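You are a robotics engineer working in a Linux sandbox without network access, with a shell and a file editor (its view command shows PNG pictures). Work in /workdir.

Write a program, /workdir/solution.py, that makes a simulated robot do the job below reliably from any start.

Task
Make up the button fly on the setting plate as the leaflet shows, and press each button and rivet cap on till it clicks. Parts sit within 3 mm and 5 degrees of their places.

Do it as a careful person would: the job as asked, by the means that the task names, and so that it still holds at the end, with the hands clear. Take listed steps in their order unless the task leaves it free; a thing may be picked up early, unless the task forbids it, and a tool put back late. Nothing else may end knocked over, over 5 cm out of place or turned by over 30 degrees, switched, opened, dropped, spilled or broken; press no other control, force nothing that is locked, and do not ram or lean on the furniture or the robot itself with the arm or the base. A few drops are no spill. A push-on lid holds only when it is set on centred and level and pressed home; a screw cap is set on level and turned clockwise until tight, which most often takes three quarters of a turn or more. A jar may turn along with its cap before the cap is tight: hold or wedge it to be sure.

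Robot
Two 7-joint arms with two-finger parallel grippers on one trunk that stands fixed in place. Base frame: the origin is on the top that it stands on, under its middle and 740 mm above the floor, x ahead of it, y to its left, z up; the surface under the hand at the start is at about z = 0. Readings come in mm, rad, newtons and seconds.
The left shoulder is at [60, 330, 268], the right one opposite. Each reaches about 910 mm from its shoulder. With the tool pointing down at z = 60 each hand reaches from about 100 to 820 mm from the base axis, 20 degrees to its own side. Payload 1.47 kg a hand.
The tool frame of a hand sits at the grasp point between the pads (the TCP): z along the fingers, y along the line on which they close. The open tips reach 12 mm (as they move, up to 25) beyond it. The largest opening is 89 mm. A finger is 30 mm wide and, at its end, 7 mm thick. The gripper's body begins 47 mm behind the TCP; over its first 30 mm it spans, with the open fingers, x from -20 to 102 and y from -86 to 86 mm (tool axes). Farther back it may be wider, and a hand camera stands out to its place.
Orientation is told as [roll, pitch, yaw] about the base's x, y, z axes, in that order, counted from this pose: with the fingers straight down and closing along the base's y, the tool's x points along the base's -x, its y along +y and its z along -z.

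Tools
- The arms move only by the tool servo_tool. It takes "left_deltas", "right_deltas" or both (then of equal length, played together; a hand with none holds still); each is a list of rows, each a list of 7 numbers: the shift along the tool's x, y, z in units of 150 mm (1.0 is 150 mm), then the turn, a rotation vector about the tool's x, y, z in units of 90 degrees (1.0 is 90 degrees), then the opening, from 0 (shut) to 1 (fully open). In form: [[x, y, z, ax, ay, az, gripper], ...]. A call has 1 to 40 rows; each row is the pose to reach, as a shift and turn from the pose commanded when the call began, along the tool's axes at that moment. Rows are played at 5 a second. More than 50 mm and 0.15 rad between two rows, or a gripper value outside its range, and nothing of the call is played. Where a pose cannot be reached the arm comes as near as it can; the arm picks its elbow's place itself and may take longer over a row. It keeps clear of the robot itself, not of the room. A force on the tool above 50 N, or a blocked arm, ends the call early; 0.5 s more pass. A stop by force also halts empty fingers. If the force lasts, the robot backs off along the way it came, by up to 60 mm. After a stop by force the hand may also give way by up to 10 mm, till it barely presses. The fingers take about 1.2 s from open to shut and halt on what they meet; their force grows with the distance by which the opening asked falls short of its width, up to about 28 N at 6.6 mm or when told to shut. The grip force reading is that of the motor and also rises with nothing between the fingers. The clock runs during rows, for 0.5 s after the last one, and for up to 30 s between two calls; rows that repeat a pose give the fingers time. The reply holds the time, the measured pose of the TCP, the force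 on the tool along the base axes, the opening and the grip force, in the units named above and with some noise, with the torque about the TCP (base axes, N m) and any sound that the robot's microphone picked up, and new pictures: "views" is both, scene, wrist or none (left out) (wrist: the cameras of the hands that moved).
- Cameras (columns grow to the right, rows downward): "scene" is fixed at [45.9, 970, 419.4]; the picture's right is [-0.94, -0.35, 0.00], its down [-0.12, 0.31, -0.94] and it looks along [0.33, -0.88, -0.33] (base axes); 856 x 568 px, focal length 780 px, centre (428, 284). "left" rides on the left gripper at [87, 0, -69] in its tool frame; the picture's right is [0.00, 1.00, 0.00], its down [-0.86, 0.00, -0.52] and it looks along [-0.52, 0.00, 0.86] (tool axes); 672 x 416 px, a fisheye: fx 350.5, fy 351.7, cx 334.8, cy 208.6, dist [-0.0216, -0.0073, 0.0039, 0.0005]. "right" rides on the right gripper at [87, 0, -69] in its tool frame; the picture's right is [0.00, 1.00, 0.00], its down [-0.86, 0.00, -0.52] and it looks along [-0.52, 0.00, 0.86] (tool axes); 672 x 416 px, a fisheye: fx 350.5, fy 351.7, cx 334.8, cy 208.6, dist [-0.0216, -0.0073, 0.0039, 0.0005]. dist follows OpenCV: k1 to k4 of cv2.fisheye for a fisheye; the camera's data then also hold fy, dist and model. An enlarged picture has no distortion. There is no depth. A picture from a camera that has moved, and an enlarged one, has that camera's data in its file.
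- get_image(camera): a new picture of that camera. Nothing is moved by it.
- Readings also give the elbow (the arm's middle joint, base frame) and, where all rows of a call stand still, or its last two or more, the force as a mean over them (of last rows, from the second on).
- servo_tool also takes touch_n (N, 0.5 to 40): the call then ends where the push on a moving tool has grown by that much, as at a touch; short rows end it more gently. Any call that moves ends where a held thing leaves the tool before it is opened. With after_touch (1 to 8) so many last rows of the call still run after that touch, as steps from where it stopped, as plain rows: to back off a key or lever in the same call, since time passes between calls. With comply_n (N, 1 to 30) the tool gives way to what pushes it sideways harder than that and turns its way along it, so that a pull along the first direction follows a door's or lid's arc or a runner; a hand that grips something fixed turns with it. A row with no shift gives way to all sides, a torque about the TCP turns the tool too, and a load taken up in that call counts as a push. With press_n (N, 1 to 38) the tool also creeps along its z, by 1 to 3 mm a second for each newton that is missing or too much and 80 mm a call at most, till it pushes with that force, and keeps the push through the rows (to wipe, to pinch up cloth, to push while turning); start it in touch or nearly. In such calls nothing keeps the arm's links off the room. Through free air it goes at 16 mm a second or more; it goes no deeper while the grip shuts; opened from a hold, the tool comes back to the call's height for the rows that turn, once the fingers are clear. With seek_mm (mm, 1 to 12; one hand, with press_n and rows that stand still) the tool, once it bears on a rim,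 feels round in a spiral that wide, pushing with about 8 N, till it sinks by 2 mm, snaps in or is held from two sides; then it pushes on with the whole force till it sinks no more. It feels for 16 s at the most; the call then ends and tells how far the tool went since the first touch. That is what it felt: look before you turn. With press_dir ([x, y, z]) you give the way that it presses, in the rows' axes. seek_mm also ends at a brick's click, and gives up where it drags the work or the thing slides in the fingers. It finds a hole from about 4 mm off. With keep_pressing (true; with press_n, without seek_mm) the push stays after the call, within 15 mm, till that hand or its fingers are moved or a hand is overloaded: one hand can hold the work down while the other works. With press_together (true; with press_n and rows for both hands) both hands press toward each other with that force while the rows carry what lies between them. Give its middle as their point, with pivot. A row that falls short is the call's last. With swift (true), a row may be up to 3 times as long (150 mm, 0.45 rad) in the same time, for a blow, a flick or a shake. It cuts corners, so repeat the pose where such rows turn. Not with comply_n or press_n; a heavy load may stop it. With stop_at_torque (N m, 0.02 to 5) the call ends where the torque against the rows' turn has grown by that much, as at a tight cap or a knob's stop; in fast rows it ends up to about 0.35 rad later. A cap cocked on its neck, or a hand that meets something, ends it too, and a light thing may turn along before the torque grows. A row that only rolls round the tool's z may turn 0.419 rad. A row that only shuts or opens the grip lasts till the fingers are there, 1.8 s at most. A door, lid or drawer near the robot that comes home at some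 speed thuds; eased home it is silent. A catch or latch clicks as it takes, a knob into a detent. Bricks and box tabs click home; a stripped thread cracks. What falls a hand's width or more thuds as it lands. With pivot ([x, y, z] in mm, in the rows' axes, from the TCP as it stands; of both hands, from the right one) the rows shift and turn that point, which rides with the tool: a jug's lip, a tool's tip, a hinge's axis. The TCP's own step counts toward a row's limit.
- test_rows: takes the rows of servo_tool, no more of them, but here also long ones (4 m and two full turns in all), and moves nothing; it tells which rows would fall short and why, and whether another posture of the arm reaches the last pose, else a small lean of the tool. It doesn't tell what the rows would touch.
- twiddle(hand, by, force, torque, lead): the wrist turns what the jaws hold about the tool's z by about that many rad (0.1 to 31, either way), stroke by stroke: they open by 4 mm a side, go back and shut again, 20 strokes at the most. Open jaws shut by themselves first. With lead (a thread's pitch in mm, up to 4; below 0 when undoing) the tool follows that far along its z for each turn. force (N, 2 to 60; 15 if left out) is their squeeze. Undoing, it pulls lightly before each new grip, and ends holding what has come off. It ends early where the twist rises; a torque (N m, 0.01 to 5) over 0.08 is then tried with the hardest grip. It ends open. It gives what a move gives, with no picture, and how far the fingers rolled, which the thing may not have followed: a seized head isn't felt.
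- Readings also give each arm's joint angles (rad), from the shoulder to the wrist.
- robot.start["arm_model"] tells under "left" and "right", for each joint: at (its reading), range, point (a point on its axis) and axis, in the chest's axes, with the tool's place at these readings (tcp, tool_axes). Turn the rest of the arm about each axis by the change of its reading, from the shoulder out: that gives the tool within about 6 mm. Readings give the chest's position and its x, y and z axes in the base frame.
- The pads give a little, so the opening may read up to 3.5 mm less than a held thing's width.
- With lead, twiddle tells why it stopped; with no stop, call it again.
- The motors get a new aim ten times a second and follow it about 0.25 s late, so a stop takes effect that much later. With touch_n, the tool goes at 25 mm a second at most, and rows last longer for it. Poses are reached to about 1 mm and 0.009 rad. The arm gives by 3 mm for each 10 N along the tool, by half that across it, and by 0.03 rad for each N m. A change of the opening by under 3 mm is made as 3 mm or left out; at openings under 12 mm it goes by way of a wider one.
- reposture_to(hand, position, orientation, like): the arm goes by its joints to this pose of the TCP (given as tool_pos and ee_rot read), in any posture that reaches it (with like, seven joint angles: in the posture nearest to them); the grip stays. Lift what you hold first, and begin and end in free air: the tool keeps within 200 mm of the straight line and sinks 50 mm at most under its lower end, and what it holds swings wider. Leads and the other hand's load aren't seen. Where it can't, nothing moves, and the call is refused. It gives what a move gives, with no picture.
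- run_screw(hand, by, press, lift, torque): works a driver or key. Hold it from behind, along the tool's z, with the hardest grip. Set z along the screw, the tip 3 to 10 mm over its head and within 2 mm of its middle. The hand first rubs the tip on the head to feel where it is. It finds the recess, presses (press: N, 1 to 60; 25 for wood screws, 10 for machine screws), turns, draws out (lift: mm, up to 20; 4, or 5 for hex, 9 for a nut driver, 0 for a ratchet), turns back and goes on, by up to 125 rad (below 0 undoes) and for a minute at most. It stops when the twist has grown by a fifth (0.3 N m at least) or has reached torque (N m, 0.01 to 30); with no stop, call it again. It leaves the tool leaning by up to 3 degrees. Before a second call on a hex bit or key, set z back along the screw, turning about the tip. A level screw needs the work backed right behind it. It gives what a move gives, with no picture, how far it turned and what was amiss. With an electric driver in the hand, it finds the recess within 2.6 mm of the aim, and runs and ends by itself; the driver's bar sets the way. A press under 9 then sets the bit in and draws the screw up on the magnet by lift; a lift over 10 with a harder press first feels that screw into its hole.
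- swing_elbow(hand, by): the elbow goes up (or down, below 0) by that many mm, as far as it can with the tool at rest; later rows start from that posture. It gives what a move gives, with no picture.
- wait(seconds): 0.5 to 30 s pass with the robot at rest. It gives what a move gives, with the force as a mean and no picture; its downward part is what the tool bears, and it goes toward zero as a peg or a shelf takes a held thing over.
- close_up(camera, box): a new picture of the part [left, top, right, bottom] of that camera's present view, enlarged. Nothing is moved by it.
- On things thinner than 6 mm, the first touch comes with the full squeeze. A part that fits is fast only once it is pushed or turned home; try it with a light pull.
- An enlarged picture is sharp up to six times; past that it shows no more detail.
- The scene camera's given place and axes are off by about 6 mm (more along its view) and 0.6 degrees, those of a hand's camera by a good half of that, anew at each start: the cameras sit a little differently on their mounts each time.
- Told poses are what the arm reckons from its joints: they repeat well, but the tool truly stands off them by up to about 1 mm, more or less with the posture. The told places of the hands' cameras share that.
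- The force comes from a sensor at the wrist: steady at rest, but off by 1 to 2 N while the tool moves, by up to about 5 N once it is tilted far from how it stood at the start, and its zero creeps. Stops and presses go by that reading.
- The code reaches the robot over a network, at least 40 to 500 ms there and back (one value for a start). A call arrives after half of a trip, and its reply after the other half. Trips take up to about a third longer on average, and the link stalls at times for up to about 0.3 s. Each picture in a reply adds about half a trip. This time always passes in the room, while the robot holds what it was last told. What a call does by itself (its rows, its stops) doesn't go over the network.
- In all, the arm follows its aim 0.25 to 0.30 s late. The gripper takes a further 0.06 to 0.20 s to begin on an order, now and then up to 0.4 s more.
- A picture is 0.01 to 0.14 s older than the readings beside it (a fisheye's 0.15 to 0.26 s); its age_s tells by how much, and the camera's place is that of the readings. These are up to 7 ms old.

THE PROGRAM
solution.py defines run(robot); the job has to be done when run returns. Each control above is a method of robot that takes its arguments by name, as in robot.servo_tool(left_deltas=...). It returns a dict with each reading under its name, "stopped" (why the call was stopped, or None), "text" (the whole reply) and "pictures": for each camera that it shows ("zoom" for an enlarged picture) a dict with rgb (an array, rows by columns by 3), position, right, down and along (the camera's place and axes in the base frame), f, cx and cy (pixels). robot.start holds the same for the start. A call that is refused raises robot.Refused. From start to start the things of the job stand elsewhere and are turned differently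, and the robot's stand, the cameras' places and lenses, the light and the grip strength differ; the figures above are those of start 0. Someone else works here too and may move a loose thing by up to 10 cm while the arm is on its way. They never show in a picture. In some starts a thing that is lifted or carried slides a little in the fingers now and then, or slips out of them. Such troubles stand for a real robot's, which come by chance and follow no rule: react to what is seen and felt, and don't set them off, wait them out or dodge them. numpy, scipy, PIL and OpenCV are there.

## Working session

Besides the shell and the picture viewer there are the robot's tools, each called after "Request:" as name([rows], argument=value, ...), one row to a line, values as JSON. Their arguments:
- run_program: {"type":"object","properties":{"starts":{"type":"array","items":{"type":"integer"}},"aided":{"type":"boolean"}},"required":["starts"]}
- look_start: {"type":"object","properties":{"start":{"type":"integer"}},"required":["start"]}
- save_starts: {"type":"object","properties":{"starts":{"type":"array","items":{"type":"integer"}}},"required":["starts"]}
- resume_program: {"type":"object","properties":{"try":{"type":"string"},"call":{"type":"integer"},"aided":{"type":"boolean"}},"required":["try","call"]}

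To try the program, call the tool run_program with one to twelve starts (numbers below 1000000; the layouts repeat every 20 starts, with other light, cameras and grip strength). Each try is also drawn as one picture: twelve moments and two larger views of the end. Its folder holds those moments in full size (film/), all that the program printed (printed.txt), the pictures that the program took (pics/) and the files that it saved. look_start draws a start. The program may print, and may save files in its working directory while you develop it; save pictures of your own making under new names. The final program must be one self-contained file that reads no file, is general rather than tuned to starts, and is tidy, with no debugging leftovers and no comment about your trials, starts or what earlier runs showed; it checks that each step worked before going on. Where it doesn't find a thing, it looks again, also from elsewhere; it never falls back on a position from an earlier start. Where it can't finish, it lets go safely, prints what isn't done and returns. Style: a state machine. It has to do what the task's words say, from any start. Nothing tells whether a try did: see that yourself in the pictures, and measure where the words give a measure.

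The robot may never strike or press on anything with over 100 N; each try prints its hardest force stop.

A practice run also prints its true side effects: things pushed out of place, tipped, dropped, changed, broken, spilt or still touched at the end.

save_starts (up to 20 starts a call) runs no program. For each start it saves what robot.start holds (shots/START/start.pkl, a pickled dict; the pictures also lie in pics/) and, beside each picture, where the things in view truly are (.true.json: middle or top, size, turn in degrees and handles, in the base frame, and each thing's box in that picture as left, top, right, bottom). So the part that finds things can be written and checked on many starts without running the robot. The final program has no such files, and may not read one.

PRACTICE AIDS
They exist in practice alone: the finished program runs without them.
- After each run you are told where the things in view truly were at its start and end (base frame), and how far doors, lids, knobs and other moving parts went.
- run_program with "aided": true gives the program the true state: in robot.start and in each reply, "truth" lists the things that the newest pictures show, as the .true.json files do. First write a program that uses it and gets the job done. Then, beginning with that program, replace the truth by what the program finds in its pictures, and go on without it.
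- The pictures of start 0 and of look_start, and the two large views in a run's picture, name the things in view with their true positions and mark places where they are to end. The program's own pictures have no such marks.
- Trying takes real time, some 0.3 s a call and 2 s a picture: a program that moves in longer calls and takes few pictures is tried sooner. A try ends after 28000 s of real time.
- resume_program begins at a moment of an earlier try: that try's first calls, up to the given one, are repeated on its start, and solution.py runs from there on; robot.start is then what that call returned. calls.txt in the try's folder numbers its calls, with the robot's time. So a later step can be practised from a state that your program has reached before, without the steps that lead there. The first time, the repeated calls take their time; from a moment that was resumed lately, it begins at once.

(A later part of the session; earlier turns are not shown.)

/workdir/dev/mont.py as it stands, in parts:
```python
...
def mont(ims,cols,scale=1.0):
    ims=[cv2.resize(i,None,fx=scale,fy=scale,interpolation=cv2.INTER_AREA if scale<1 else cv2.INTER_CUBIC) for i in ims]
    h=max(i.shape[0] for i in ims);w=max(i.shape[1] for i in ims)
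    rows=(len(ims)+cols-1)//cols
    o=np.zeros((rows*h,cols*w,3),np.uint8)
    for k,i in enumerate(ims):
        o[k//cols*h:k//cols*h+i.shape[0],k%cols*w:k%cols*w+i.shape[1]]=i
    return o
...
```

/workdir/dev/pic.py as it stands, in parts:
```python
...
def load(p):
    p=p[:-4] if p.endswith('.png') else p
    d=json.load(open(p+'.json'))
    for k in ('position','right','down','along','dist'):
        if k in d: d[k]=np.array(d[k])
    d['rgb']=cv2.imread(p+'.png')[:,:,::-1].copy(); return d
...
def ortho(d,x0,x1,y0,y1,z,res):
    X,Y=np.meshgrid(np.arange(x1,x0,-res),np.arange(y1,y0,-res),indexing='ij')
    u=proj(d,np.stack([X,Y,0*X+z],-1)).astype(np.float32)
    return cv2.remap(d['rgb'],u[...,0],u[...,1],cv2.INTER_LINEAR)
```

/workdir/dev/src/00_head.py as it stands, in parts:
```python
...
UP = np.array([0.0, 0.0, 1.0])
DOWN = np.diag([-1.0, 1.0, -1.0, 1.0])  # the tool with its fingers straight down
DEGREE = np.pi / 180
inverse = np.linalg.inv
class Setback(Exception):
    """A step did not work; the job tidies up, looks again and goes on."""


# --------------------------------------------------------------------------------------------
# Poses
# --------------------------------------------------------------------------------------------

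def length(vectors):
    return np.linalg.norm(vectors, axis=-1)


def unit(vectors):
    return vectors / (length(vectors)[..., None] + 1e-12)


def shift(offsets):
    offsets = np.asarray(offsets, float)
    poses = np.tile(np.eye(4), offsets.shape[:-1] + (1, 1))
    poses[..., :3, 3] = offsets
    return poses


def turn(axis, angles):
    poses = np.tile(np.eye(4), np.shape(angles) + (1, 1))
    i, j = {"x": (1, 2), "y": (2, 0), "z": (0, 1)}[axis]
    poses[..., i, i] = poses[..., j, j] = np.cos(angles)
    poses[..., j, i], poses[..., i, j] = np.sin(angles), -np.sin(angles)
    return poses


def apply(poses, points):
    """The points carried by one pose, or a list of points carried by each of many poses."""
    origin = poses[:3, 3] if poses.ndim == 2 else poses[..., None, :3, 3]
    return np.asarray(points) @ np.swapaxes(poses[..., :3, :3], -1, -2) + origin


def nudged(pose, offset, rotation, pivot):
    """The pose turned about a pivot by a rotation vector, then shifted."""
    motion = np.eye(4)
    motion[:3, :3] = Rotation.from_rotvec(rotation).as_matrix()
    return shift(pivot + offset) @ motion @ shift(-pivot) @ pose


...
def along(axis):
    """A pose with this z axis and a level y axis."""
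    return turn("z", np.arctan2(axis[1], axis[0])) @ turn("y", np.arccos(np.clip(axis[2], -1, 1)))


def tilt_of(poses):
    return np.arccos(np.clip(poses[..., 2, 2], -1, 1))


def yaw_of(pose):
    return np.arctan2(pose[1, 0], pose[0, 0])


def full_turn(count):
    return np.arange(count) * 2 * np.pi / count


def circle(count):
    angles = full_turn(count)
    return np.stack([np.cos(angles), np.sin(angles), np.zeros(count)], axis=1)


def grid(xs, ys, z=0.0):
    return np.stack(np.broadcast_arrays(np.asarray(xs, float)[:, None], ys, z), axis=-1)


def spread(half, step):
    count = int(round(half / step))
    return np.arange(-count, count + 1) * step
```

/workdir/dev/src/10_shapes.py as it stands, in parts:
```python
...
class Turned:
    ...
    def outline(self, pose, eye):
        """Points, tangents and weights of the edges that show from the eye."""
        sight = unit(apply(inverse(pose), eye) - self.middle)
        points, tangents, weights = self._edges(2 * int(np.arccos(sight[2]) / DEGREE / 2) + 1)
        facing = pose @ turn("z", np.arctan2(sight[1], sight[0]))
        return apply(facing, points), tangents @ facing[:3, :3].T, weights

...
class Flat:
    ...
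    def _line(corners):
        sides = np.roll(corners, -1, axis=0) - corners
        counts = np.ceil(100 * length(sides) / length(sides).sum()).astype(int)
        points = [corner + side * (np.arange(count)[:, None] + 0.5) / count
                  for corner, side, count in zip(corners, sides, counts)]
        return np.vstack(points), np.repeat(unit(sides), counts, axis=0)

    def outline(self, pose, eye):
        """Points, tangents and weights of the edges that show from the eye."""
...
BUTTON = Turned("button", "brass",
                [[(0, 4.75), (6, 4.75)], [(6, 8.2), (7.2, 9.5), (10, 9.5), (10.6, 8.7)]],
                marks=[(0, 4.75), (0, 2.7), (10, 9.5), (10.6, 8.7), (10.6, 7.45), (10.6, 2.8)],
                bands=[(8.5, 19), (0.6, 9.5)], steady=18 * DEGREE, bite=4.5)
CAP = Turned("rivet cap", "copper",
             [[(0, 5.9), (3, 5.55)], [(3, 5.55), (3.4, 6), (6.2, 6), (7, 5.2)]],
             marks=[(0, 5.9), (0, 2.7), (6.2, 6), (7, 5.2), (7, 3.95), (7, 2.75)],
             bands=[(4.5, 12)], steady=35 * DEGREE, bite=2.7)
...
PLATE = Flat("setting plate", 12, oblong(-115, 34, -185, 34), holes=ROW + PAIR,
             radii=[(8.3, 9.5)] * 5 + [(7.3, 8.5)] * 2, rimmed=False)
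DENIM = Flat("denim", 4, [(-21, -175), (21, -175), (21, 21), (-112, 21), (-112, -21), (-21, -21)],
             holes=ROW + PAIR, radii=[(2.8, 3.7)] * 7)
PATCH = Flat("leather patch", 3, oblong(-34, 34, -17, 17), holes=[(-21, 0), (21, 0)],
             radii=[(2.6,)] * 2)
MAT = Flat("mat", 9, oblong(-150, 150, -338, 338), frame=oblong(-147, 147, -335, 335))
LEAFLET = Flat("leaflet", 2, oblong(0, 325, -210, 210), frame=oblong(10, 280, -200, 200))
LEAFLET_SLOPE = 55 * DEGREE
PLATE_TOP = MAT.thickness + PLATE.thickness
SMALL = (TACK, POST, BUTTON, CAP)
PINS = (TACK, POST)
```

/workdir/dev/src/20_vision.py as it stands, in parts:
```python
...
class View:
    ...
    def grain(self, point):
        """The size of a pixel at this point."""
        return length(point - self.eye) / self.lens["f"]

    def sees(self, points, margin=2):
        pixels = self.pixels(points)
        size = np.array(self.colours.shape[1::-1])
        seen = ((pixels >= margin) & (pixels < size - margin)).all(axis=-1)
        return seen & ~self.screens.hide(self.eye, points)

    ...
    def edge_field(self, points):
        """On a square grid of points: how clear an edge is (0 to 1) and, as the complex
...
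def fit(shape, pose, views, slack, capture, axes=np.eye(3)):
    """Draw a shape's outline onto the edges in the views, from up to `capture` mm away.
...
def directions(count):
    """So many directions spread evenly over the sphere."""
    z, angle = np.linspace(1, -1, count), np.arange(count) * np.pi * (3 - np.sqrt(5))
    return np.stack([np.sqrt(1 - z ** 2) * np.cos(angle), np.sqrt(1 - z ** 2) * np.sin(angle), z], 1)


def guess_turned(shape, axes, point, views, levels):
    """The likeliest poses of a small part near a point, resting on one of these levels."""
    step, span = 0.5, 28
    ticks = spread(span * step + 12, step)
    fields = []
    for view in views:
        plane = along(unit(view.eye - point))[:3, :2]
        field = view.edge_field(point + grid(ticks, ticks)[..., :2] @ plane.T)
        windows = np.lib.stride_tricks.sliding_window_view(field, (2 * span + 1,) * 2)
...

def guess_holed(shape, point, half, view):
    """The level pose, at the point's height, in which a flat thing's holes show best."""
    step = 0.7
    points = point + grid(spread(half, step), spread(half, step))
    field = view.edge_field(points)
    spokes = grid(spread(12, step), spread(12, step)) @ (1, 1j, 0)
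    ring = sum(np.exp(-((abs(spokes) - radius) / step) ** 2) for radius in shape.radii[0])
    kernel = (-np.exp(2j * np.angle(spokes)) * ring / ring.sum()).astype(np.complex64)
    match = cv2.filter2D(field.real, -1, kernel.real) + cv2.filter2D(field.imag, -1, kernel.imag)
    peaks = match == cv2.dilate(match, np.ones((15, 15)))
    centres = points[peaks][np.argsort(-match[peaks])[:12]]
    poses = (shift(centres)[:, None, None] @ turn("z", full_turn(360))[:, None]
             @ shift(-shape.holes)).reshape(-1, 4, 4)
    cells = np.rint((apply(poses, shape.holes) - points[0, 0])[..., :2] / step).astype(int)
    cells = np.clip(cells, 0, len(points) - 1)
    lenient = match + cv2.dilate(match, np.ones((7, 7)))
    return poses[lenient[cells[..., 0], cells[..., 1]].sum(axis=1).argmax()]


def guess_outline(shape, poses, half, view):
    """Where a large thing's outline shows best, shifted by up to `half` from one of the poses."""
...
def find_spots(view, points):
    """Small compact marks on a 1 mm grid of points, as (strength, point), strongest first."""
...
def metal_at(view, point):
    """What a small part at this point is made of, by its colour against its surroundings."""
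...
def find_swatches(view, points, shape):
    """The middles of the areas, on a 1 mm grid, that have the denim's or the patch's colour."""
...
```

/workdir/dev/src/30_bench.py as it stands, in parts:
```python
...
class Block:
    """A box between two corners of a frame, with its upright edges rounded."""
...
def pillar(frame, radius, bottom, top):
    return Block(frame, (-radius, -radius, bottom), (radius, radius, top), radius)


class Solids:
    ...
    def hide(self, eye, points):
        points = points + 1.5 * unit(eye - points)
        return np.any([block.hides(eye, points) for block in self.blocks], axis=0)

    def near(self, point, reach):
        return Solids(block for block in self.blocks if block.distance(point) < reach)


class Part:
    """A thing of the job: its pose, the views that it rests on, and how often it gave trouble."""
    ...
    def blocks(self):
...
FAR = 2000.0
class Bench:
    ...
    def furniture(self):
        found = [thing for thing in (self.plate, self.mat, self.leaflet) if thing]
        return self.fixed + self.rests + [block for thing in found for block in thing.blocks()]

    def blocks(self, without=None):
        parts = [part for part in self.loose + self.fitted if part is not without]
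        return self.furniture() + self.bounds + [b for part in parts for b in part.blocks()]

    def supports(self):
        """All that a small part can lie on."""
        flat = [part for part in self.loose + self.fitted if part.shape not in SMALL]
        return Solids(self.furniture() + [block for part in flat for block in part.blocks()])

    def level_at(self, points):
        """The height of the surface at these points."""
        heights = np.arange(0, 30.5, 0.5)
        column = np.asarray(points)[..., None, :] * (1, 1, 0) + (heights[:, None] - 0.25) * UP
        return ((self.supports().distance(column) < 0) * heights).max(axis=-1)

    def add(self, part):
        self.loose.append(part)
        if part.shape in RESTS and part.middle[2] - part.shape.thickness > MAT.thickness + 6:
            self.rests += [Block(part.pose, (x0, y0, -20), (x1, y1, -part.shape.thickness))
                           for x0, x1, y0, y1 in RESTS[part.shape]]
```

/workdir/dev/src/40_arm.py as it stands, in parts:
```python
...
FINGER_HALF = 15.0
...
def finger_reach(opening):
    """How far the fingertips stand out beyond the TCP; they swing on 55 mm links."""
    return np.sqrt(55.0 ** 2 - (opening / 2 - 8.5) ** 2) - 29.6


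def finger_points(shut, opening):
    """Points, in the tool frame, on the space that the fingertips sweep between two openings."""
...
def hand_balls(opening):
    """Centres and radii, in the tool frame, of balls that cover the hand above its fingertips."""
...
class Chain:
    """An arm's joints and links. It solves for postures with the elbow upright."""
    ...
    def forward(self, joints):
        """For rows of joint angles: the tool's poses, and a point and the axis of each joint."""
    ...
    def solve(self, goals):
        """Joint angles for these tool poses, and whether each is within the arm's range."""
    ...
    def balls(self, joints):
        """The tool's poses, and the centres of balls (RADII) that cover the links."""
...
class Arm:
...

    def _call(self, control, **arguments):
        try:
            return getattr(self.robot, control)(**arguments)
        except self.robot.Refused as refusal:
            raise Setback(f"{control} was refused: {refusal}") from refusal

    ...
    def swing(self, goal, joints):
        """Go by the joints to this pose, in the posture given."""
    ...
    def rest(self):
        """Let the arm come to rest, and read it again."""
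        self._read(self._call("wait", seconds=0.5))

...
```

```bash
cd /workdir && python - <<'E'
s=open('dev/src/20_vision.py').read()
a=s.index('def guess_turned'); b=s.index('def guess_holed')
s=s[:a]+'''def guess_turned(shape, axes, point, views, level):
    """The likeliest poses of a small part near a point, resting on a surface at this level."""
    step, span = 0.5, 26
    ticks = spread(span * step + 12, step)
    fields = []
    for view in views:
        plane = along(unit(view.eye - point))[:3, :2]
        field = view.edge_field(point + grid(ticks, ticks)[..., :2] @ plane.T)
        windows = np.lib.stride_tricks.sliding_window_view(field, (2 * span + 1,) * 2)
        fields.append((view.eye, plane, windows))
    around = grid(spread(8, step), spread(8, step)).reshape(-1, 3)
    guesses = []
    for axis in axes:
        pose = shift(point) @ along(axis) @ shift(-shape.middle)
        offsets = around + UP * (level - apply(pose, shape.cloud)[:, 2].min())
        total = np.zeros(len(offsets))
        for eye, plane, windows in fields:
            points, tangents, weights = shape.outline(pose, eye)
            cells = np.rint((points - point) @ plane / step).astype(int) + len(windows) // 2
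            kernel = (unit(tangents @ plane) @ (1, -1j)) ** 2 * weights / np.sqrt(weights.sum())
            match = np.tensordot(kernel.astype(np.complex64), windows[tuple(cells.T)], 1).real
            places = np.clip(np.rint(offsets @ plane / step).astype(int), -span, span) + span
            total += match[tuple(places.T)]
        guesses.append((total.max(), shift(offsets[total.argmax()]) @ pose))
    unlike = []
    for _, pose in sorted(guesses, key=lambda guess: -guess[0]):
        if all(pose[:3, 2] @ other[:3, 2] < 0.93 for other in unlike):
            unlike.append(pose)
    return unlike[:5]


'''+s[b:]
open('dev/src/20_vision.py','w').write(s)
s=open('dev/src/30_bench.py').read()
s=s.replace('''    def supports(self):
        """All that a small part can lie on."""
        flat = [part for part in self.loose + self.fitted if part.shape not in SMALL]
        return Solids(self.furniture() + [block for part in flat for block in part.blocks()])
''','''    def supports(self, without=None):
        """All that a small part can lie on or be hidden by."""
        flat = [part for part in self.loose + self.fitted
                if part.shape not in SMALL and part is not without]
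        return Solids(self.furniture() + [block for part in flat for block in part.blocks()])
''')
open('dev/src/30_bench.py','w').write(s)
E
cat > dev/src/50_plan.py <<'E'
# --------------------------------------------------------------------------------------------
# Planning moves and grips
# --------------------------------------------------------------------------------------------

CLUTTER_TOP = 38.0  # nothing that lies on the table is higher
HOVER = 50.0  # the height of the fingertips, or of what they hold, between jobs
PARKED = np.array([1.25, 0.1, -1.22, 1.5, 0.0, 1.65, 0.0])
SET_DOWN_LEAN = (-25 * DEGREE, 76 * DEGREE)  # of the tool; above 0 its camera is on top


def lowest(poses, points):
    return apply(poses, points)[..., 2].min(axis=-1)


def opening_for(width):
    return max(width + 8, 14) if width < 25 else width + 13


def holds_of_turned(shape, direct):
    """Ways to hold a small part: square on to fit it, or else to stand it up somewhere."""
    if direct:
        asides = (9, 10.5) if shape in PINS else (0, 3, -3, 6, -6, 9, -9, 11, -11)
        choices = itertools.product(shape.bands[:1], [0.0], asides, [shape.bite, shape.bite - 1])
    else:
        asides = (0, 4, -4, 7, -7, 9, -9, 10.5, -10.5, 11.5, -11.5, 12.5, -12.5)
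        choices = itertools.product(shape.bands, spread(np.pi, 5 * DEGREE), asides, (2.3, 3, 4, 5.5))
    for (height, width), pitch, aside, bite in choices:
        tool = (shift(height * UP) @ DOWN @ turn("y", pitch)
                @ shift((-aside, 0, bite - finger_reach(width))))
        cloud = apply(inverse(tool), shape.cloud)
        x, y, z = cloud.T
        if ((abs(x) < FINGER_HALF + 0.7) & (abs(y) > width / 2 + 0.2) & (z < 26)).any():
            continue  # a wider part of it would come between the pads
        if direct:
            cost = 0.15 * abs(aside - asides[0]) + 3 * (shape.bite - bite)
        else:
            lean = np.clip(pitch, *SET_DOWN_LEAN)
            tilt, setting = abs(pitch - lean), DOWN @ turn("y", lean)
            corners = [(side * FINGER_HALF, 0, finger_reach(width)) for side in (-1, 1)]
            fall = max(0, lowest(setting, cloud) - lowest(setting, corners))
            cost = (15 + 12 * (tilt > shape.steady) + 12 * tilt + abs(pitch) + 0.6 * fall
                    + 0.5 * max(0, abs(aside) - 9) + 2 * max(0, 3 - bite))
        yield tool, width, cost


def holds_of_flat(shape):
    """Ways to hold the denim or the patch by two opposite edges."""
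    if shape is DENIM:
        spans = [(0, 42, y, abs(y + 57) / 20) for y in (-57, -45, -76, -120)]
    else:
        spans = [(0, 68, y, abs(y) / 4) for y in (0, 7, -7, 14, -14, 20, -20)]
        spans += [(np.pi / 2, 34, y, 3 + abs(y) / 4) for y in (0, 12, -12)]
    for (yaw, width, along_it, cost), way, past in itertools.product(spans, (-1, 1), (1.2, 0.2, -0.6)):
        tool = (turn("z", yaw) @ shift((0, along_it, finger_reach(width) - shape.thickness - past))
                @ turn("z", way * np.pi / 2) @ DOWN)
        yield tool, width, cost + 3 * (1.2 - past)


@functools.lru_cache(maxsize=None)
def holds_of(shape, direct):
    """Tool poses in the part's frame, with their widths and costs."""
    holds = holds_of_turned(shape, direct) if shape in SMALL else holds_of_flat(shape)
    return [np.array(column) for column in zip(*holds)]


class Grip:
    def __init__(self, arm, pose, hover, width, direct, cost):
        self.arm, self.pose, self.hover = arm, pose, hover
        self.width, self.direct, self.cost = width, direct, cost


class Planner:
    """Chooses poses that an arm reaches with room to spare, and takes it there.

    One arm works at a time; the other waits in its parked posture.
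    """

    def __init__(self, bench, arms):
        self.bench, self.arms = bench, arms

    def other(self, arm):
        return next(other for other in self.arms if other is not arm)

    def obstacles(self, arm, without=None, others_joints=PARKED):
        tools, centres = self.other(arm).chain.balls(others_joints[None])
        links = [pillar(shift(centre), radius, -radius, radius)
                 for centre, radius in zip(centres[0], Chain.RADII)]
        return Solids(self.bench.blocks(without) + links
                      + [Block(tools[0], (-40, -86, -150), (105, 86, 25), 30)])

    @staticmethod
    def room(arm, joints, solids, opening):
        """The tool's poses in these postures, and the room to spare round the hand and links."""
        tools, links = arm.chain.balls(joints)
        centres, radii = hand_balls(opening)
        hand = apply(tools, centres)
        moving = np.hstack([links[:, Chain.UPPER_ARM.stop:], hand])
        sizes = np.append(Chain.RADII[Chain.UPPER_ARM.stop:] + 10, radii + 2)
        tail = Chain.WRIST.start - Chain.UPPER_ARM.stop
        own = (length(moving[:, tail:, None] - links[:, None, Chain.UPPER_ARM])
               - sizes[tail:, None] - Chain.RADII[Chain.UPPER_ARM])
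        return tools, np.minimum((solids.distance(moving) - sizes).min(axis=1), own.min(axis=(1, 2)))

    def reach(self, arm, poses, solids, opening):
        """Postures for these poses, and the effort of each: infinite where there is none."""
        joints, solved = arm.chain.solve(poses)
        elbow, wrist = joints[:, 3], abs(joints[:, 5])
        strain = (8 * np.maximum(0, elbow - 2.8) + 8 * np.maximum(0, 1.1 - elbow)
                  + 4 * np.maximum(0, 0.25 - wrist))
        effort = 0.5 * abs(joints - arm.joints).max(axis=1) + strain
        free = solved & (self.room(arm, joints, solids, opening)[1] > 0)
        return joints, np.where(free, effort, np.inf)

    def route(self, arm, end):
        """Postures to pass through on the way to this one."""
        solids = self.obstacles(arm, others_joints=self.other(arm).joints)
        tips = np.vstack([finger_points(arm.width, arm.width)[::6], arm.load])

        def spare(joints):
            tools, room = self.room(arm, joints, solids, arm.width)
            points = apply(tools, tips)
            gaps = np.minimum(solids.distance(points) - 6, points[..., 2] - CLUTTER_TOP - 4)
            return tools, np.minimum(room, gaps.min(axis=1))

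        ends = np.array([arm.joints, end, (arm.joints + end) / 2])
        tools, room = spare(ends)
        allowed = min(0, room[0] - 1, room[1] - 1)
        tools[2, 2, 3] = tools[:2, 2, 3].mean()
        raised, solved = arm.chain.solve(
            (shift(np.outer((12, 50, 120, 220), UP))[:, None] @ tools).reshape(-1, 4, 4))
        neutral = [(swing, 0, 0, 2.0, 0, 1.14, ends[2, 6]) for swing in (0.2, 0.6, 1.0)]
        stops = np.vstack([raised[solved], neutral])
        stops = np.vstack([ends[:2], stops[spare(stops)[1] > 0]])
        heights = arm.chain.forward(stops)[0][:, 2, 3]
        costs = abs(stops[:, None] - stops).max(axis=2) + 0.5 + heights / 200

        @functools.lru_cache(maxsize=None)
        def is_clear(first, second):
            count = 3 + int(abs(stops[first] - stops[second]).max() / 0.05)
            passed, gaps = spare(np.linspace(stops[first], stops[second], count))
            places = passed[:, :3, 3]
            stray = length(places - np.linspace(places[0], places[-1], count)).max()
            sink = min(heights[first], heights[second]) - places[:, 2].min()
            return gaps.min() >= allowed and stray < 160 and sink < 35

        paths = [list(zip((0, *vias), (*vias, 1))) for count in range(4)
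                 for vias in itertools.permutations(range(2, len(stops)), count)]
        for legs in sorted(paths, key=lambda legs: sum(costs[leg] for leg in legs)):
            if all(is_clear(*leg) for leg in legs):
                return [stops[second] for _, second in legs[:-1]]
        raise Setback(f"no free way for the {arm.side} arm")

    def _go(self, arm, goal, joints):
        for via in self.route(arm, joints):
            arm.swing(arm.chain.forward(via[None])[0][0], via)
        arm.swing(goal, joints)

    def park(self, arm):
        if not arm.parked:
            joints = np.append(PARKED[:6], np.clip(arm.joints[6], -2.6, 2.6))
            self._go(arm, arm.chain.forward(joints[None])[0][0], joints)
            arm.parked = True

    def travel(self, arm, goal):
        self.park(self.other(arm))
        self._go(arm, goal, arm.chain.solve(goal[None])[0][0])

    def look_at(self, point, distance, slant, penalty=None, arms=None):
        """Bring a camera to see a point from this far and this slant; gives the arm that does.

        penalty(eyes, joints) adds a cost to each viewpoint.
        """
        yaws, sights = (a.ravel() for a in np.meshgrid(full_turn(24), np.radians((7, 15, 24))))
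        rays = distance * np.stack([-np.sin(sights), 0 * sights, np.cos(sights)], axis=1)
        choices = []
        for arm in arms or self.arms:
            poses = (shift(point) @ turn("z", yaws) @ DOWN @ turn("y", sights - slant)
                     @ shift(-arm.mount[:3, 3] - rays))
            solids = self.obstacles(arm)
            joints, costs = self.reach(arm, poses, solids, arm.width)
            eyes, tips = (poses @ arm.mount)[:, :3, 3], apply(poses, finger_points(0, arm.width))
            costs += abs(sights - slant) + 3 * (sights.max() - sights) + 5 * arm.parked
            costs += 3 * self.bench.supports().hide(eyes, point)
            costs += penalty(eyes, joints) if penalty else 0
            costs[np.minimum(solids.distance(tips) - 12, tips[..., 2] - HOVER).min(axis=1) < 0] = np.inf
            choices.append((costs.min(), arm, poses[costs.argmin()]))
        cost, arm, pose = min(choices, key=lambda choice: choice[0])
        if not np.isfinite(cost):
            raise Setback("no camera can be brought to see that place")
        self.travel(arm, pose)
        arm.rest()
        return arm

    def grip(self, arm, part, direct):
        """The best way for this arm to take the part, or None."""
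        holds, widths, costs = holds_of(part.shape, direct)
        frames = part.pose[None]
        if part.shape in SMALL:
            upright = tilt_of(part.pose) < 0.01
            frame = turn("z", yaw_of(self.bench.mat.pose)) if upright else along(part.pose[:3, 2])
            spins = full_turn(24 if upright and not direct else 72)
            frames = shift(part.pose[:3, 3]) @ frame @ turn("z", spins)
        poses = (frames[:, None] @ holds).reshape(-1, 4, 4)
        lean, roll = tilt_of(poses @ DOWN), abs(poses[:, 2, 1])
        costs = np.tile(costs, len(frames)) + 2 * lean + 8 * roll
        keep = (lean < (25 if direct else 50) * DEGREE) & (roll < 0.35)
        if not keep.any():
            return None
        poses, widths, costs = poses[keep], np.tile(widths, len(frames))[keep], costs[keep]
        backs = np.maximum(25, (HOVER - lowest(poses, finger_points(17, 17)[::6])) / -poses[:, 2, 2])
        if part.shape not in SMALL:
            backs += 45
        hovers = poses @ shift(np.outer(-backs, UP))

        solids = self.obstacles(arm, part)
        _, samples, like = np.unique(np.rint(100 * poses[:, :3, :3].reshape(-1, 9)).astype(int),
                                     axis=0, return_index=True, return_inverse=True)
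        efforts = sum(self.reach(arm, stops[samples], solids, opening_for(widths.max()))[1]
                      for stops in (poses, hovers)) / 2
        eyes = (hovers[samples] @ arm.mount)[:, :3, 3]
        efforts += 1.5 * self.bench.supports(part).hide(
            eyes[:, None], apply(part.pose, part.shape.cloud)).mean(axis=1) ** 0.5
        costs += efforts[like.ravel()]

        nearby, best = solids.near(part.middle, part.shape.radius + 45), None
        for width in np.unique(widths):
            fingers = finger_points(width, opening_for(width))
            fingers = np.vstack([fingers, fingers[::3] - 14 * UP])
            order = np.flatnonzero((widths == width) & np.isfinite(costs))
            order = order[np.argsort(costs[order])]
            for chunk in np.split(order, np.arange(200, len(order), 200)):
                if not len(chunk) or (best and best.cost < costs[chunk[0]]):
                    break
                gaps = nearby.distance(apply(poses[chunk], fingers)).min(axis=1)
                totals = np.where(gaps > 0.4, costs[chunk] + np.maximum(0, 2.2 - gaps) ** 2, np.inf)
                if totals.min() < (best.cost if best else np.inf):
                    k = chunk[totals.argmin()]
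                    best = Grip(arm, poses[k], hovers[k], width, direct, totals.min())
        return best

    def lowering(self, arm, poses, cloud, opening, costs=0.0):
        """Of these poses, the best to come straight down to, as (cost, pose, pose above it)."""
        low = lowest(poses, np.vstack([cloud, finger_points(opening, opening)]))
        hovers = shift(np.outer(np.maximum(HOVER - low, 20), UP)) @ poses
        solids = self.obstacles(arm)
        costs = costs + sum(self.reach(arm, stops, solids, opening)[1] for stops in (poses, hovers)) / 2
        return costs.min(), poses[costs.argmin()], hovers[costs.argmin()]

    def fitting(self, arm, shape, seat, in_hand, width):
        """How this arm can put the part that it holds like this in its seat."""
        spins = full_turn(36 if shape in SMALL else 2 if shape is PATCH else 1)
        poses = seat @ turn("z", spins) @ inverse(in_hand)
        costs = 0.0
        if shape in (BUTTON, CAP):  # the arm gives way outward under load: let a pad take that
            costs = 2 * abs(poses[:, :3, 0] @ unit((seat[:3, 3] - arm.chain.shoulder) * (1, 1, 0)))
        return self.lowering(arm, poses, apply(in_hand, shape.cloud), width, costs)

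    def standing_up(self, arm, shape, in_hand):
        """How this arm can set the small part that it holds down as upright as can be."""
        spots = apply(self.bench.mat.pose, grid(spread(120, 20), spread(300, 20)).reshape(-1, 3))
        spots[:, 2] = self.bench.level_at(spots)
        even = (self.bench.level_at(spots[:, None] + 28 * circle(8)) == spots[:, 2:]).all(axis=1)
        things = [block for part in self.bench.loose + self.bench.fitted for block in part.blocks()]
        things += Part(DENIM, self.bench.plate.pose).blocks() + self.bench.rests
        space = Solids(things).distance(spots)
        ranges = np.array([length((spots - other.chain.shoulder)[:, :2]) for other in self.arms])
        costs = (np.maximum(0, abs(ranges - 480) - 130).sum(axis=0) / 20
                 + np.maximum(0, 55 - space) / 6 + 99 * (~even | (space < 22)))
        chosen = []
        for k in np.argsort(costs):
            if costs[k] < 99 and all(length(spots[k] - spots[other]) > 50 for other in chosen):
                chosen.append(k)
        pitch = np.arctan2(in_hand[0, 2], -in_hand[2, 2])
        leans = np.clip(pitch, *SET_DOWN_LEAN) * np.array([1, 0.94, 0.86, 0.7])
        spot, yaw, lean = (a.ravel() for a in np.meshgrid(chosen[:8], full_turn(24), leans))
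        poses = turn("z", yaw) @ DOWN @ turn("y", lean) @ shift(-apply(in_hand, shape.middle))
        cloud = apply(in_hand, shape.cloud)
        low = lowest(poses, np.vstack([cloud, finger_points(arm.width, arm.width)]))
        poses = shift(spots[spot] - np.outer(low, UP)) @ poses
        return self.lowering(arm, poses, cloud, arm.width + 12, costs[spot] + 15 * abs(pitch - lean))


E
cat > dev/src/60_find.py <<'E'
# --------------------------------------------------------------------------------------------
# Finding things
# --------------------------------------------------------------------------------------------

LEVEL = (30, 30, 0.02, 1e-4, 1e-4, 0.2)  # slack of a thing known to lie level at its height
FREE = (5, 5, 5, 0.3, 0.3, 0.3)


def stoutest(matches):
    return max(matches, key=lambda match: match.evidence)


class Finder:
    """Looks for the things on the table and keeps the bench up to date."""

    def __init__(self, bench, planner):
        self.bench, self.planner = bench, planner
        self.searches = 0

    def look(self, arm, points=None, margin=0.0, without=None):
        return arm.view(arm.shot(points, margin), self.bench.supports(without).blocks)

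    def find_furniture(self, view):
        """Find the plate, the mat under it and the leaflet behind it in a view from high up."""
        below = view.eye + view.camera[:3, 2] * (PLATE_TOP - view.eye[2]) / view.camera[2, 2] / 2
        below[2] = PLATE_TOP
        plate = fit(PLATE, guess_holed(PLATE, below, 300, view), [view], LEVEL, 2)
        square = turn("z", yaw_of(plate.pose))
        middle = apply(plate.pose, PLATE.middle) * (1, 1, 0)
        rough = guess_outline(MAT, [shift(middle + MAT.thickness * UP) @ square], 90, view)
        mat = fit(MAT, rough, [view], LEVEL, 2)
        behind = (mat.pose @ shift((MAT.high[0] + 60, 0, LEAFLET.thickness - MAT.thickness))
                  @ turn("z", spread(6, 1) * DEGREE) @ turn("y", -LEAFLET_SLOPE))
        leaflet = fit(LEAFLET, guess_outline(LEAFLET, behind, 80, view), [view], LEVEL, 2)
        if min(plate.share, mat.share, leaflet.share) < 0.45:
            return False
        self.bench.plate = self.bench.plate or Part(PLATE, plate.pose)
        self.bench.mat, self.bench.leaflet = Part(MAT, mat.pose), Part(LEAFLET, leaflet.pose)
        return True

    def calibrate(self, arm, sets_frame):
        """Find how the camera sits on the hand, from views of the plate's rings all round."""
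        plate, sightings = self.bench.plate, []
        rings = apply(plate.pose, PLATE.holes)
        middle = (rings.min(axis=0) + rings.max(axis=0)) / 2
        rolls = np.linspace(2.3, -2.3, 5) * np.sign(arm.joints[6])
        for roll, distance in zip(rolls, (220, 330, 220, 330, 220)):
            self.planner.look_at(middle, distance, 15 * DEGREE, arms=[arm],
                                 penalty=lambda _, joints: 3 * abs(joints[:, 6] - roll))
            shot = arm.shot(rings, 22)
            view = arm.view(shot, [])
            match = fit(PLATE, guess_holed(PLATE, middle, 120, view), [view], FREE, 1.5)
            if match.share > 0.6:
                seen = view.sees(apply(match.pose, PLATE.holes))
                rays = apply(inverse(view.camera) @ match.pose, PLATE.holes[seen])
                sightings.append((shift(arm.bias) @ shot[1], PLATE.holes[seen], unit(rays)))
        if len(sightings) < 4:
            raise Setback(f"the {arm.side} camera does not make out the plate's rings")

        def poses(errors):
            return (nudged(arm.told_mount, errors[:3], errors[3:6] / 200, arm.told_mount[:3, 3]),
                    nudged(plate.pose, np.append(errors[6:8], 0), UP * errors[8] / 200, middle))

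        def misses(errors):
            mount, pose = poses(errors)
            return np.concatenate([np.cross(apply(inverse(tool @ mount) @ pose, holes), rays).ravel()
                                   for tool, holes, rays in sightings] + [errors[:6] / 30])

        solution = least_squares(misses, np.zeros(9), loss="soft_l1", f_scale=0.3)
        arm.mount, pose = poses(solution.x)
        if sets_frame:
            plate.pose = pose
        else:
            arm.correct(-np.append(solution.x[6:8], 0))

    def _merit(self, match):
        """A small part's evidence, with a premium for standing upright on something."""
        supports = self.bench.supports()
        sunk = max(0, -supports.distance(apply(match.pose, match.shape.cloud)).min() - 1.5)
        level = self.bench.level_at(match.pose[:3, 3] + 1.5 * circle(4))
        standing = tilt_of(match.pose) < 6 * DEGREE and abs(match.pose[2, 3] - level).min() < 2
        return match.evidence + 5 * standing - 3 * sunk

    def identify(self, point, views, metal):
        """The small part that shows at this point of the last view, or None."""
        sight = (views[-1].eye - point) / (views[-1].eye - point)[2]
        levels = np.unique(self.bench.level_at(point + grid(spread(24, 8), spread(24, 8))))
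        places = [(point + sight * (level + 5 - point[2]), level) for level in levels]
        places = [(place, level) for place, level in places
                  if level in self.bench.level_at(place + 6 * circle(8))] or places
        slack = (3, 3, 0.5 if len(views) == 1 else 2, 0.2, 0.2, 0.2)
        matches = []
        for axes in ([UP], directions(250)):
            matches += [fit(shape, pose, views, slack, 0.6)
                        for shape in SMALL if shape.metal == metal for place, level in places
                        for pose in guess_turned(shape, axes, place, views, level)]
            best = max(matches, key=self._merit)
            if best.share > 0.72 and tilt_of(best.pose) < 6 * DEGREE:
                break
        return self._stood(best, views[-1]) if best.share > 0.5 else None

    def _stood(self, match, view):
        """Fit a part that lies flat on its face again, with its height and tilt known."""
        shape, tilt = match.shape, tilt_of(match.pose)
        if min(tilt, np.pi - tilt) > 5 * DEGREE:
            return match
        middle = apply(match.pose, shape.middle)
        rises = self.bench.level_at(middle + 2 * circle(4)) + shape.height / 2 - middle[2]
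        rise, sight = rises[abs(rises).argmin()], view.eye - middle
        if abs(rise) > 1.6:
            return match
        pose = (shift(middle + sight * rise / sight[2]) @ along(UP if tilt < 1 else -UP)
                @ shift(-shape.middle))
        return fit(shape, pose, [view], LEVEL, 0.4)

    def identify_flat(self, shape, point, view):
        """The denim or the patch that shows round this point, or None."""
        sight = (view.eye - point) / (view.eye - point)[2]
        best = stoutest(
            fit(shape, guess_holed(shape, point + sight * (level + shape.thickness - point[2]),
                                   shape.radius + 15, view), [view], (9, 9, 9, 0.1, 0.1, 0.1), 2)
            for level in (0, MAT.thickness, PLATE_TOP))
        return best if best.share > 0.55 else None

    def _moved_aside(self, point, view):
        """A view of a small part from another side than this one."""
        def penalty(eyes, _):
            return 12 * np.maximum(0, 0.55 - length(unit(eyes - point) - unit(view.eye - point)))

        return self.look(self.planner.look_at(point, 190, 27 * DEGREE, penalty), point, 20)

    def refit(self, part, view):
        """Bring the part's pose up to date with a new view. Tells whether it is still there."""
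        if part.shape in SMALL:
            self._trim_mat(part.middle, view)
            sights = [unit(old.eye - part.middle) @ unit(view.eye - part.middle) for old in part.views]
            views = [part.views[np.argmin(sights)], view] if part.views else [view]
            match = self.identify(part.middle, views, part.shape.metal)
        else:
            views, match = [view], fit(part.shape, part.pose, [view], (5, 5, 2, 0.03, 0.03, 0.1), 2)
            match = match if match.share > 0.55 else None
        if match:
            part.shape, part.pose, part.views = match.shape, match.pose, views
        return match is not None

    def _trim_mat(self, point, view):
        """Where the mat's edge is close by, take its place from the same view as the part's."""
        mat = self.bench.mat
        if abs((abs(apply(inverse(mat.pose), point)) - MAT.high)[:2].max()) < 22:
            match = fit(MAT, mat.pose, [view], (1, 1, 0.02, 1e-4, 1e-4, 1e-4), 0.8)
            mat.pose = match.pose if match.share > 0.55 else mat.pose

    def study(self, part):
        """Look at a fallen part from a second side. Tells whether it is still there."""
        return self.refit(part, self._moved_aside(part.middle, part.views[-1]))

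    def _scan(self, arm, wanted):
        """Take a picture and add the new parts in it to the bench; gives the view."""
        bench, wide, close_ups = self.bench, self.look(arm), []
        reach = wide.eye[2]
        points = apply(shift(wide.eye * (1, 1, 0)) @ turn("z", yaw_of(bench.mat.pose)),
                       grid(spread(reach + 30, 1), spread(reach + 30, 1), 10))
        for shape in {DENIM, PATCH} & set(wanted()):
            for point in find_swatches(wide, points, shape):
                if shape in wanted() and not self._is_known(point):
                    view = self.look(arm, point, shape.radius + 20)
                    match = self.identify_flat(shape, point, view)
                    if match and view.sees(apply(match.pose, shape.holes)).mean() > 0.8:
                        bench.add(Part(shape, match.pose, [view]))
        doubts = 0
        for _, point in find_spots(wide, points):
            if length((point - wide.eye)[:2]) > reach or self._is_known(point, wide.eye):
                continue
            if doubts > 5 or not set(SMALL) & set(wanted()):
                break
            shown = [view for view in close_ups if view.sees(point, 16 / view.grain(point))]
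            view = shown[0] if shown else self.look(arm, point, 30)
            close_ups.append(view)
            match = self.identify(point, [view], metal_at(view, point))
            doubts += match is None
            if match and not self._is_known(apply(match.pose, match.shape.middle)):
                bench.add(Part(match.shape, match.pose, [view]))
        return wide

    def _is_known(self, point, eye=None):
        """Whether what shows at this point is accounted for, or lies where no hand gets."""
        bench = self.bench
        sight = UP if eye is None else unit(eye - point)
        marks = list(apply(bench.plate.pose, PLATE.holes))
        for part in bench.loose + bench.fitted:
            marks += [part.middle] if part.shape in SMALL else list(apply(part.pose, part.shape.holes))
        return (length(np.cross(np.array(marks) - point, sight)).min() < 9 or point[0] < 0
                or Solids(bench.bounds + bench.fixed[1:]).distance(point) < 5)

    def search(self, near, wanted):
        """Look over the table, beginning near a point, till no shape is `wanted()` any more."""
        cells = grid(np.arange(30, 620, 20), np.arange(-430, 560, 20), 12).reshape(-1, 3)
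        cells = cells[~self.bench.supports().hide(cells + FAR * UP, cells + 20 * UP)]
        untried, target = np.ones(len(cells), bool), np.append(near[:2], 10)
        slant = (6, 20, 12)[self.searches % 3] * DEGREE
        self.searches += 1
        for _ in range(16):
            try:
                wide = self._scan(self.planner.look_at(target, 290, slant), wanted)
                unseen = ~wide.sees(cells + 12 * UP, 20) | (
                    length((cells - wide.eye)[:, :2]) > 0.85 * wide.eye[2])
            except NoViewpoint:
                unseen = np.ones(len(cells), bool)
            untried &= length(cells - target) > 70
            cells, untried = cells[unseen], untried[unseen]
            if not wanted() or not untried.any():
                return
            gains = (length(cells[:, None] - cells) < 130).sum(axis=1) * untried
            target = cells[(gains / (150 + length(cells - near)) ** 2).argmax()]


E
python - <<'E'
s=open('/workdir/dev/src/40_arm.py').read()
s=s.replace('''    def _call(self''','''    def correct(self, offset):
        """Shift the frame in which this arm's readings are taken."""
        self.bias = self.bias + offset
        self.pose, self.aim = shift(offset) @ self.pose, shift(offset) @ self.aim

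    def _call(self''')
open('/workdir/dev/src/40_arm.py','w').write(s)
s=open('/workdir/dev/src/00_head.py').read()
s=s.replace('''goes on."""

''','''goes on."""


class NoViewpoint(Setback):
    """Neither camera can be brought to see a place."""

''')
open('/workdir/dev/src/00_head.py','w').write(s)
s=open('/workdir/dev/src/50_plan.py').read()
s=s.replace('raise Setback("no camera can','raise NoViewpoint("no camera can')
open('/workdir/dev/src/50_plan.py','w').write(s)
s=open('/workdir/dev/src/10_shapes.py').read()
s=s.replace("counts = np.ceil(100 * length(sides) / length(sides).sum()).astype(int)","counts = np.ceil(length(sides) / min(5, length(sides).sum() / 100)).astype(int)")
open('/workdir/dev/src/10_shapes.py','w').write(s)
E
cat > dev/t_rect.py <<'E'
exec(open('/workdir/dev/t_small.py').read().split("if __name__")[0])
import glob
from pic import ortho
def fix(d,x=cal):
    C=np.array([d['right'],d['down'],d['along']]).T; e=dict(d); e['position']=d['position']+C@x[:3]
    e['right'],e['down'],e['along']=(C@Rotation.from_rotvec(x[3:6]).as_matrix()).T; return e
d=load('/workdir/runs/005_start2/pics/219_scene'); d0=load('/workdir/runs/005_start2/pics/000_scene')
a=ortho(d,250,450,250,500,23,.4); b=ortho(d0,250,450,250,500,27,.4)
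c=cv2.imread('/workdir/runs/005_start2/pics/103_left.png'); e=cv2.imread('/workdir/shots/3/pics/000_left.png')
cv2.imwrite('/workdir/dev/m1.png',mont([a[:,:,::-1].copy(),b[:,:,::-1].copy(),c,e],2,1.2))
E
python dev/t_rect.py; grep -o '{"name": "button fly leaflet[^}]*}' shots/*/pics/*.true.json | head -3
```

```text
shots/3/pics/000_left.true.json:{"name": "button fly leaflet", "centre": [576.0, 118.0, 133.0], "size": [420.0, 193.0, 265.0], "yaw": -91.0, "tilt": 0, "foot_top_z": [0.0, 265.0], "box": [185, 161, 611, 419]}
shots/3/pics/000_right.true.json:{"name": "button fly leaflet", "centre": [576.0, 118.0, 133.0], "size": [420.0, 193.0, 265.0], "yaw": -91.0, "tilt": 0, "foot_top_z": [0.0, 265.0], "box": [424, 172, 712, 434]}
shots/3/pics/000_scene.true.json:{"name": "button fly leaflet", "centre": [576.0, 118.0, 133.0], "size": [420.0, 193.0, 265.0], "yaw": -91.0, "tilt": 0, "foot_top_z": [0.0, 265.0], "box": [203, 0, 461, 145]}
```

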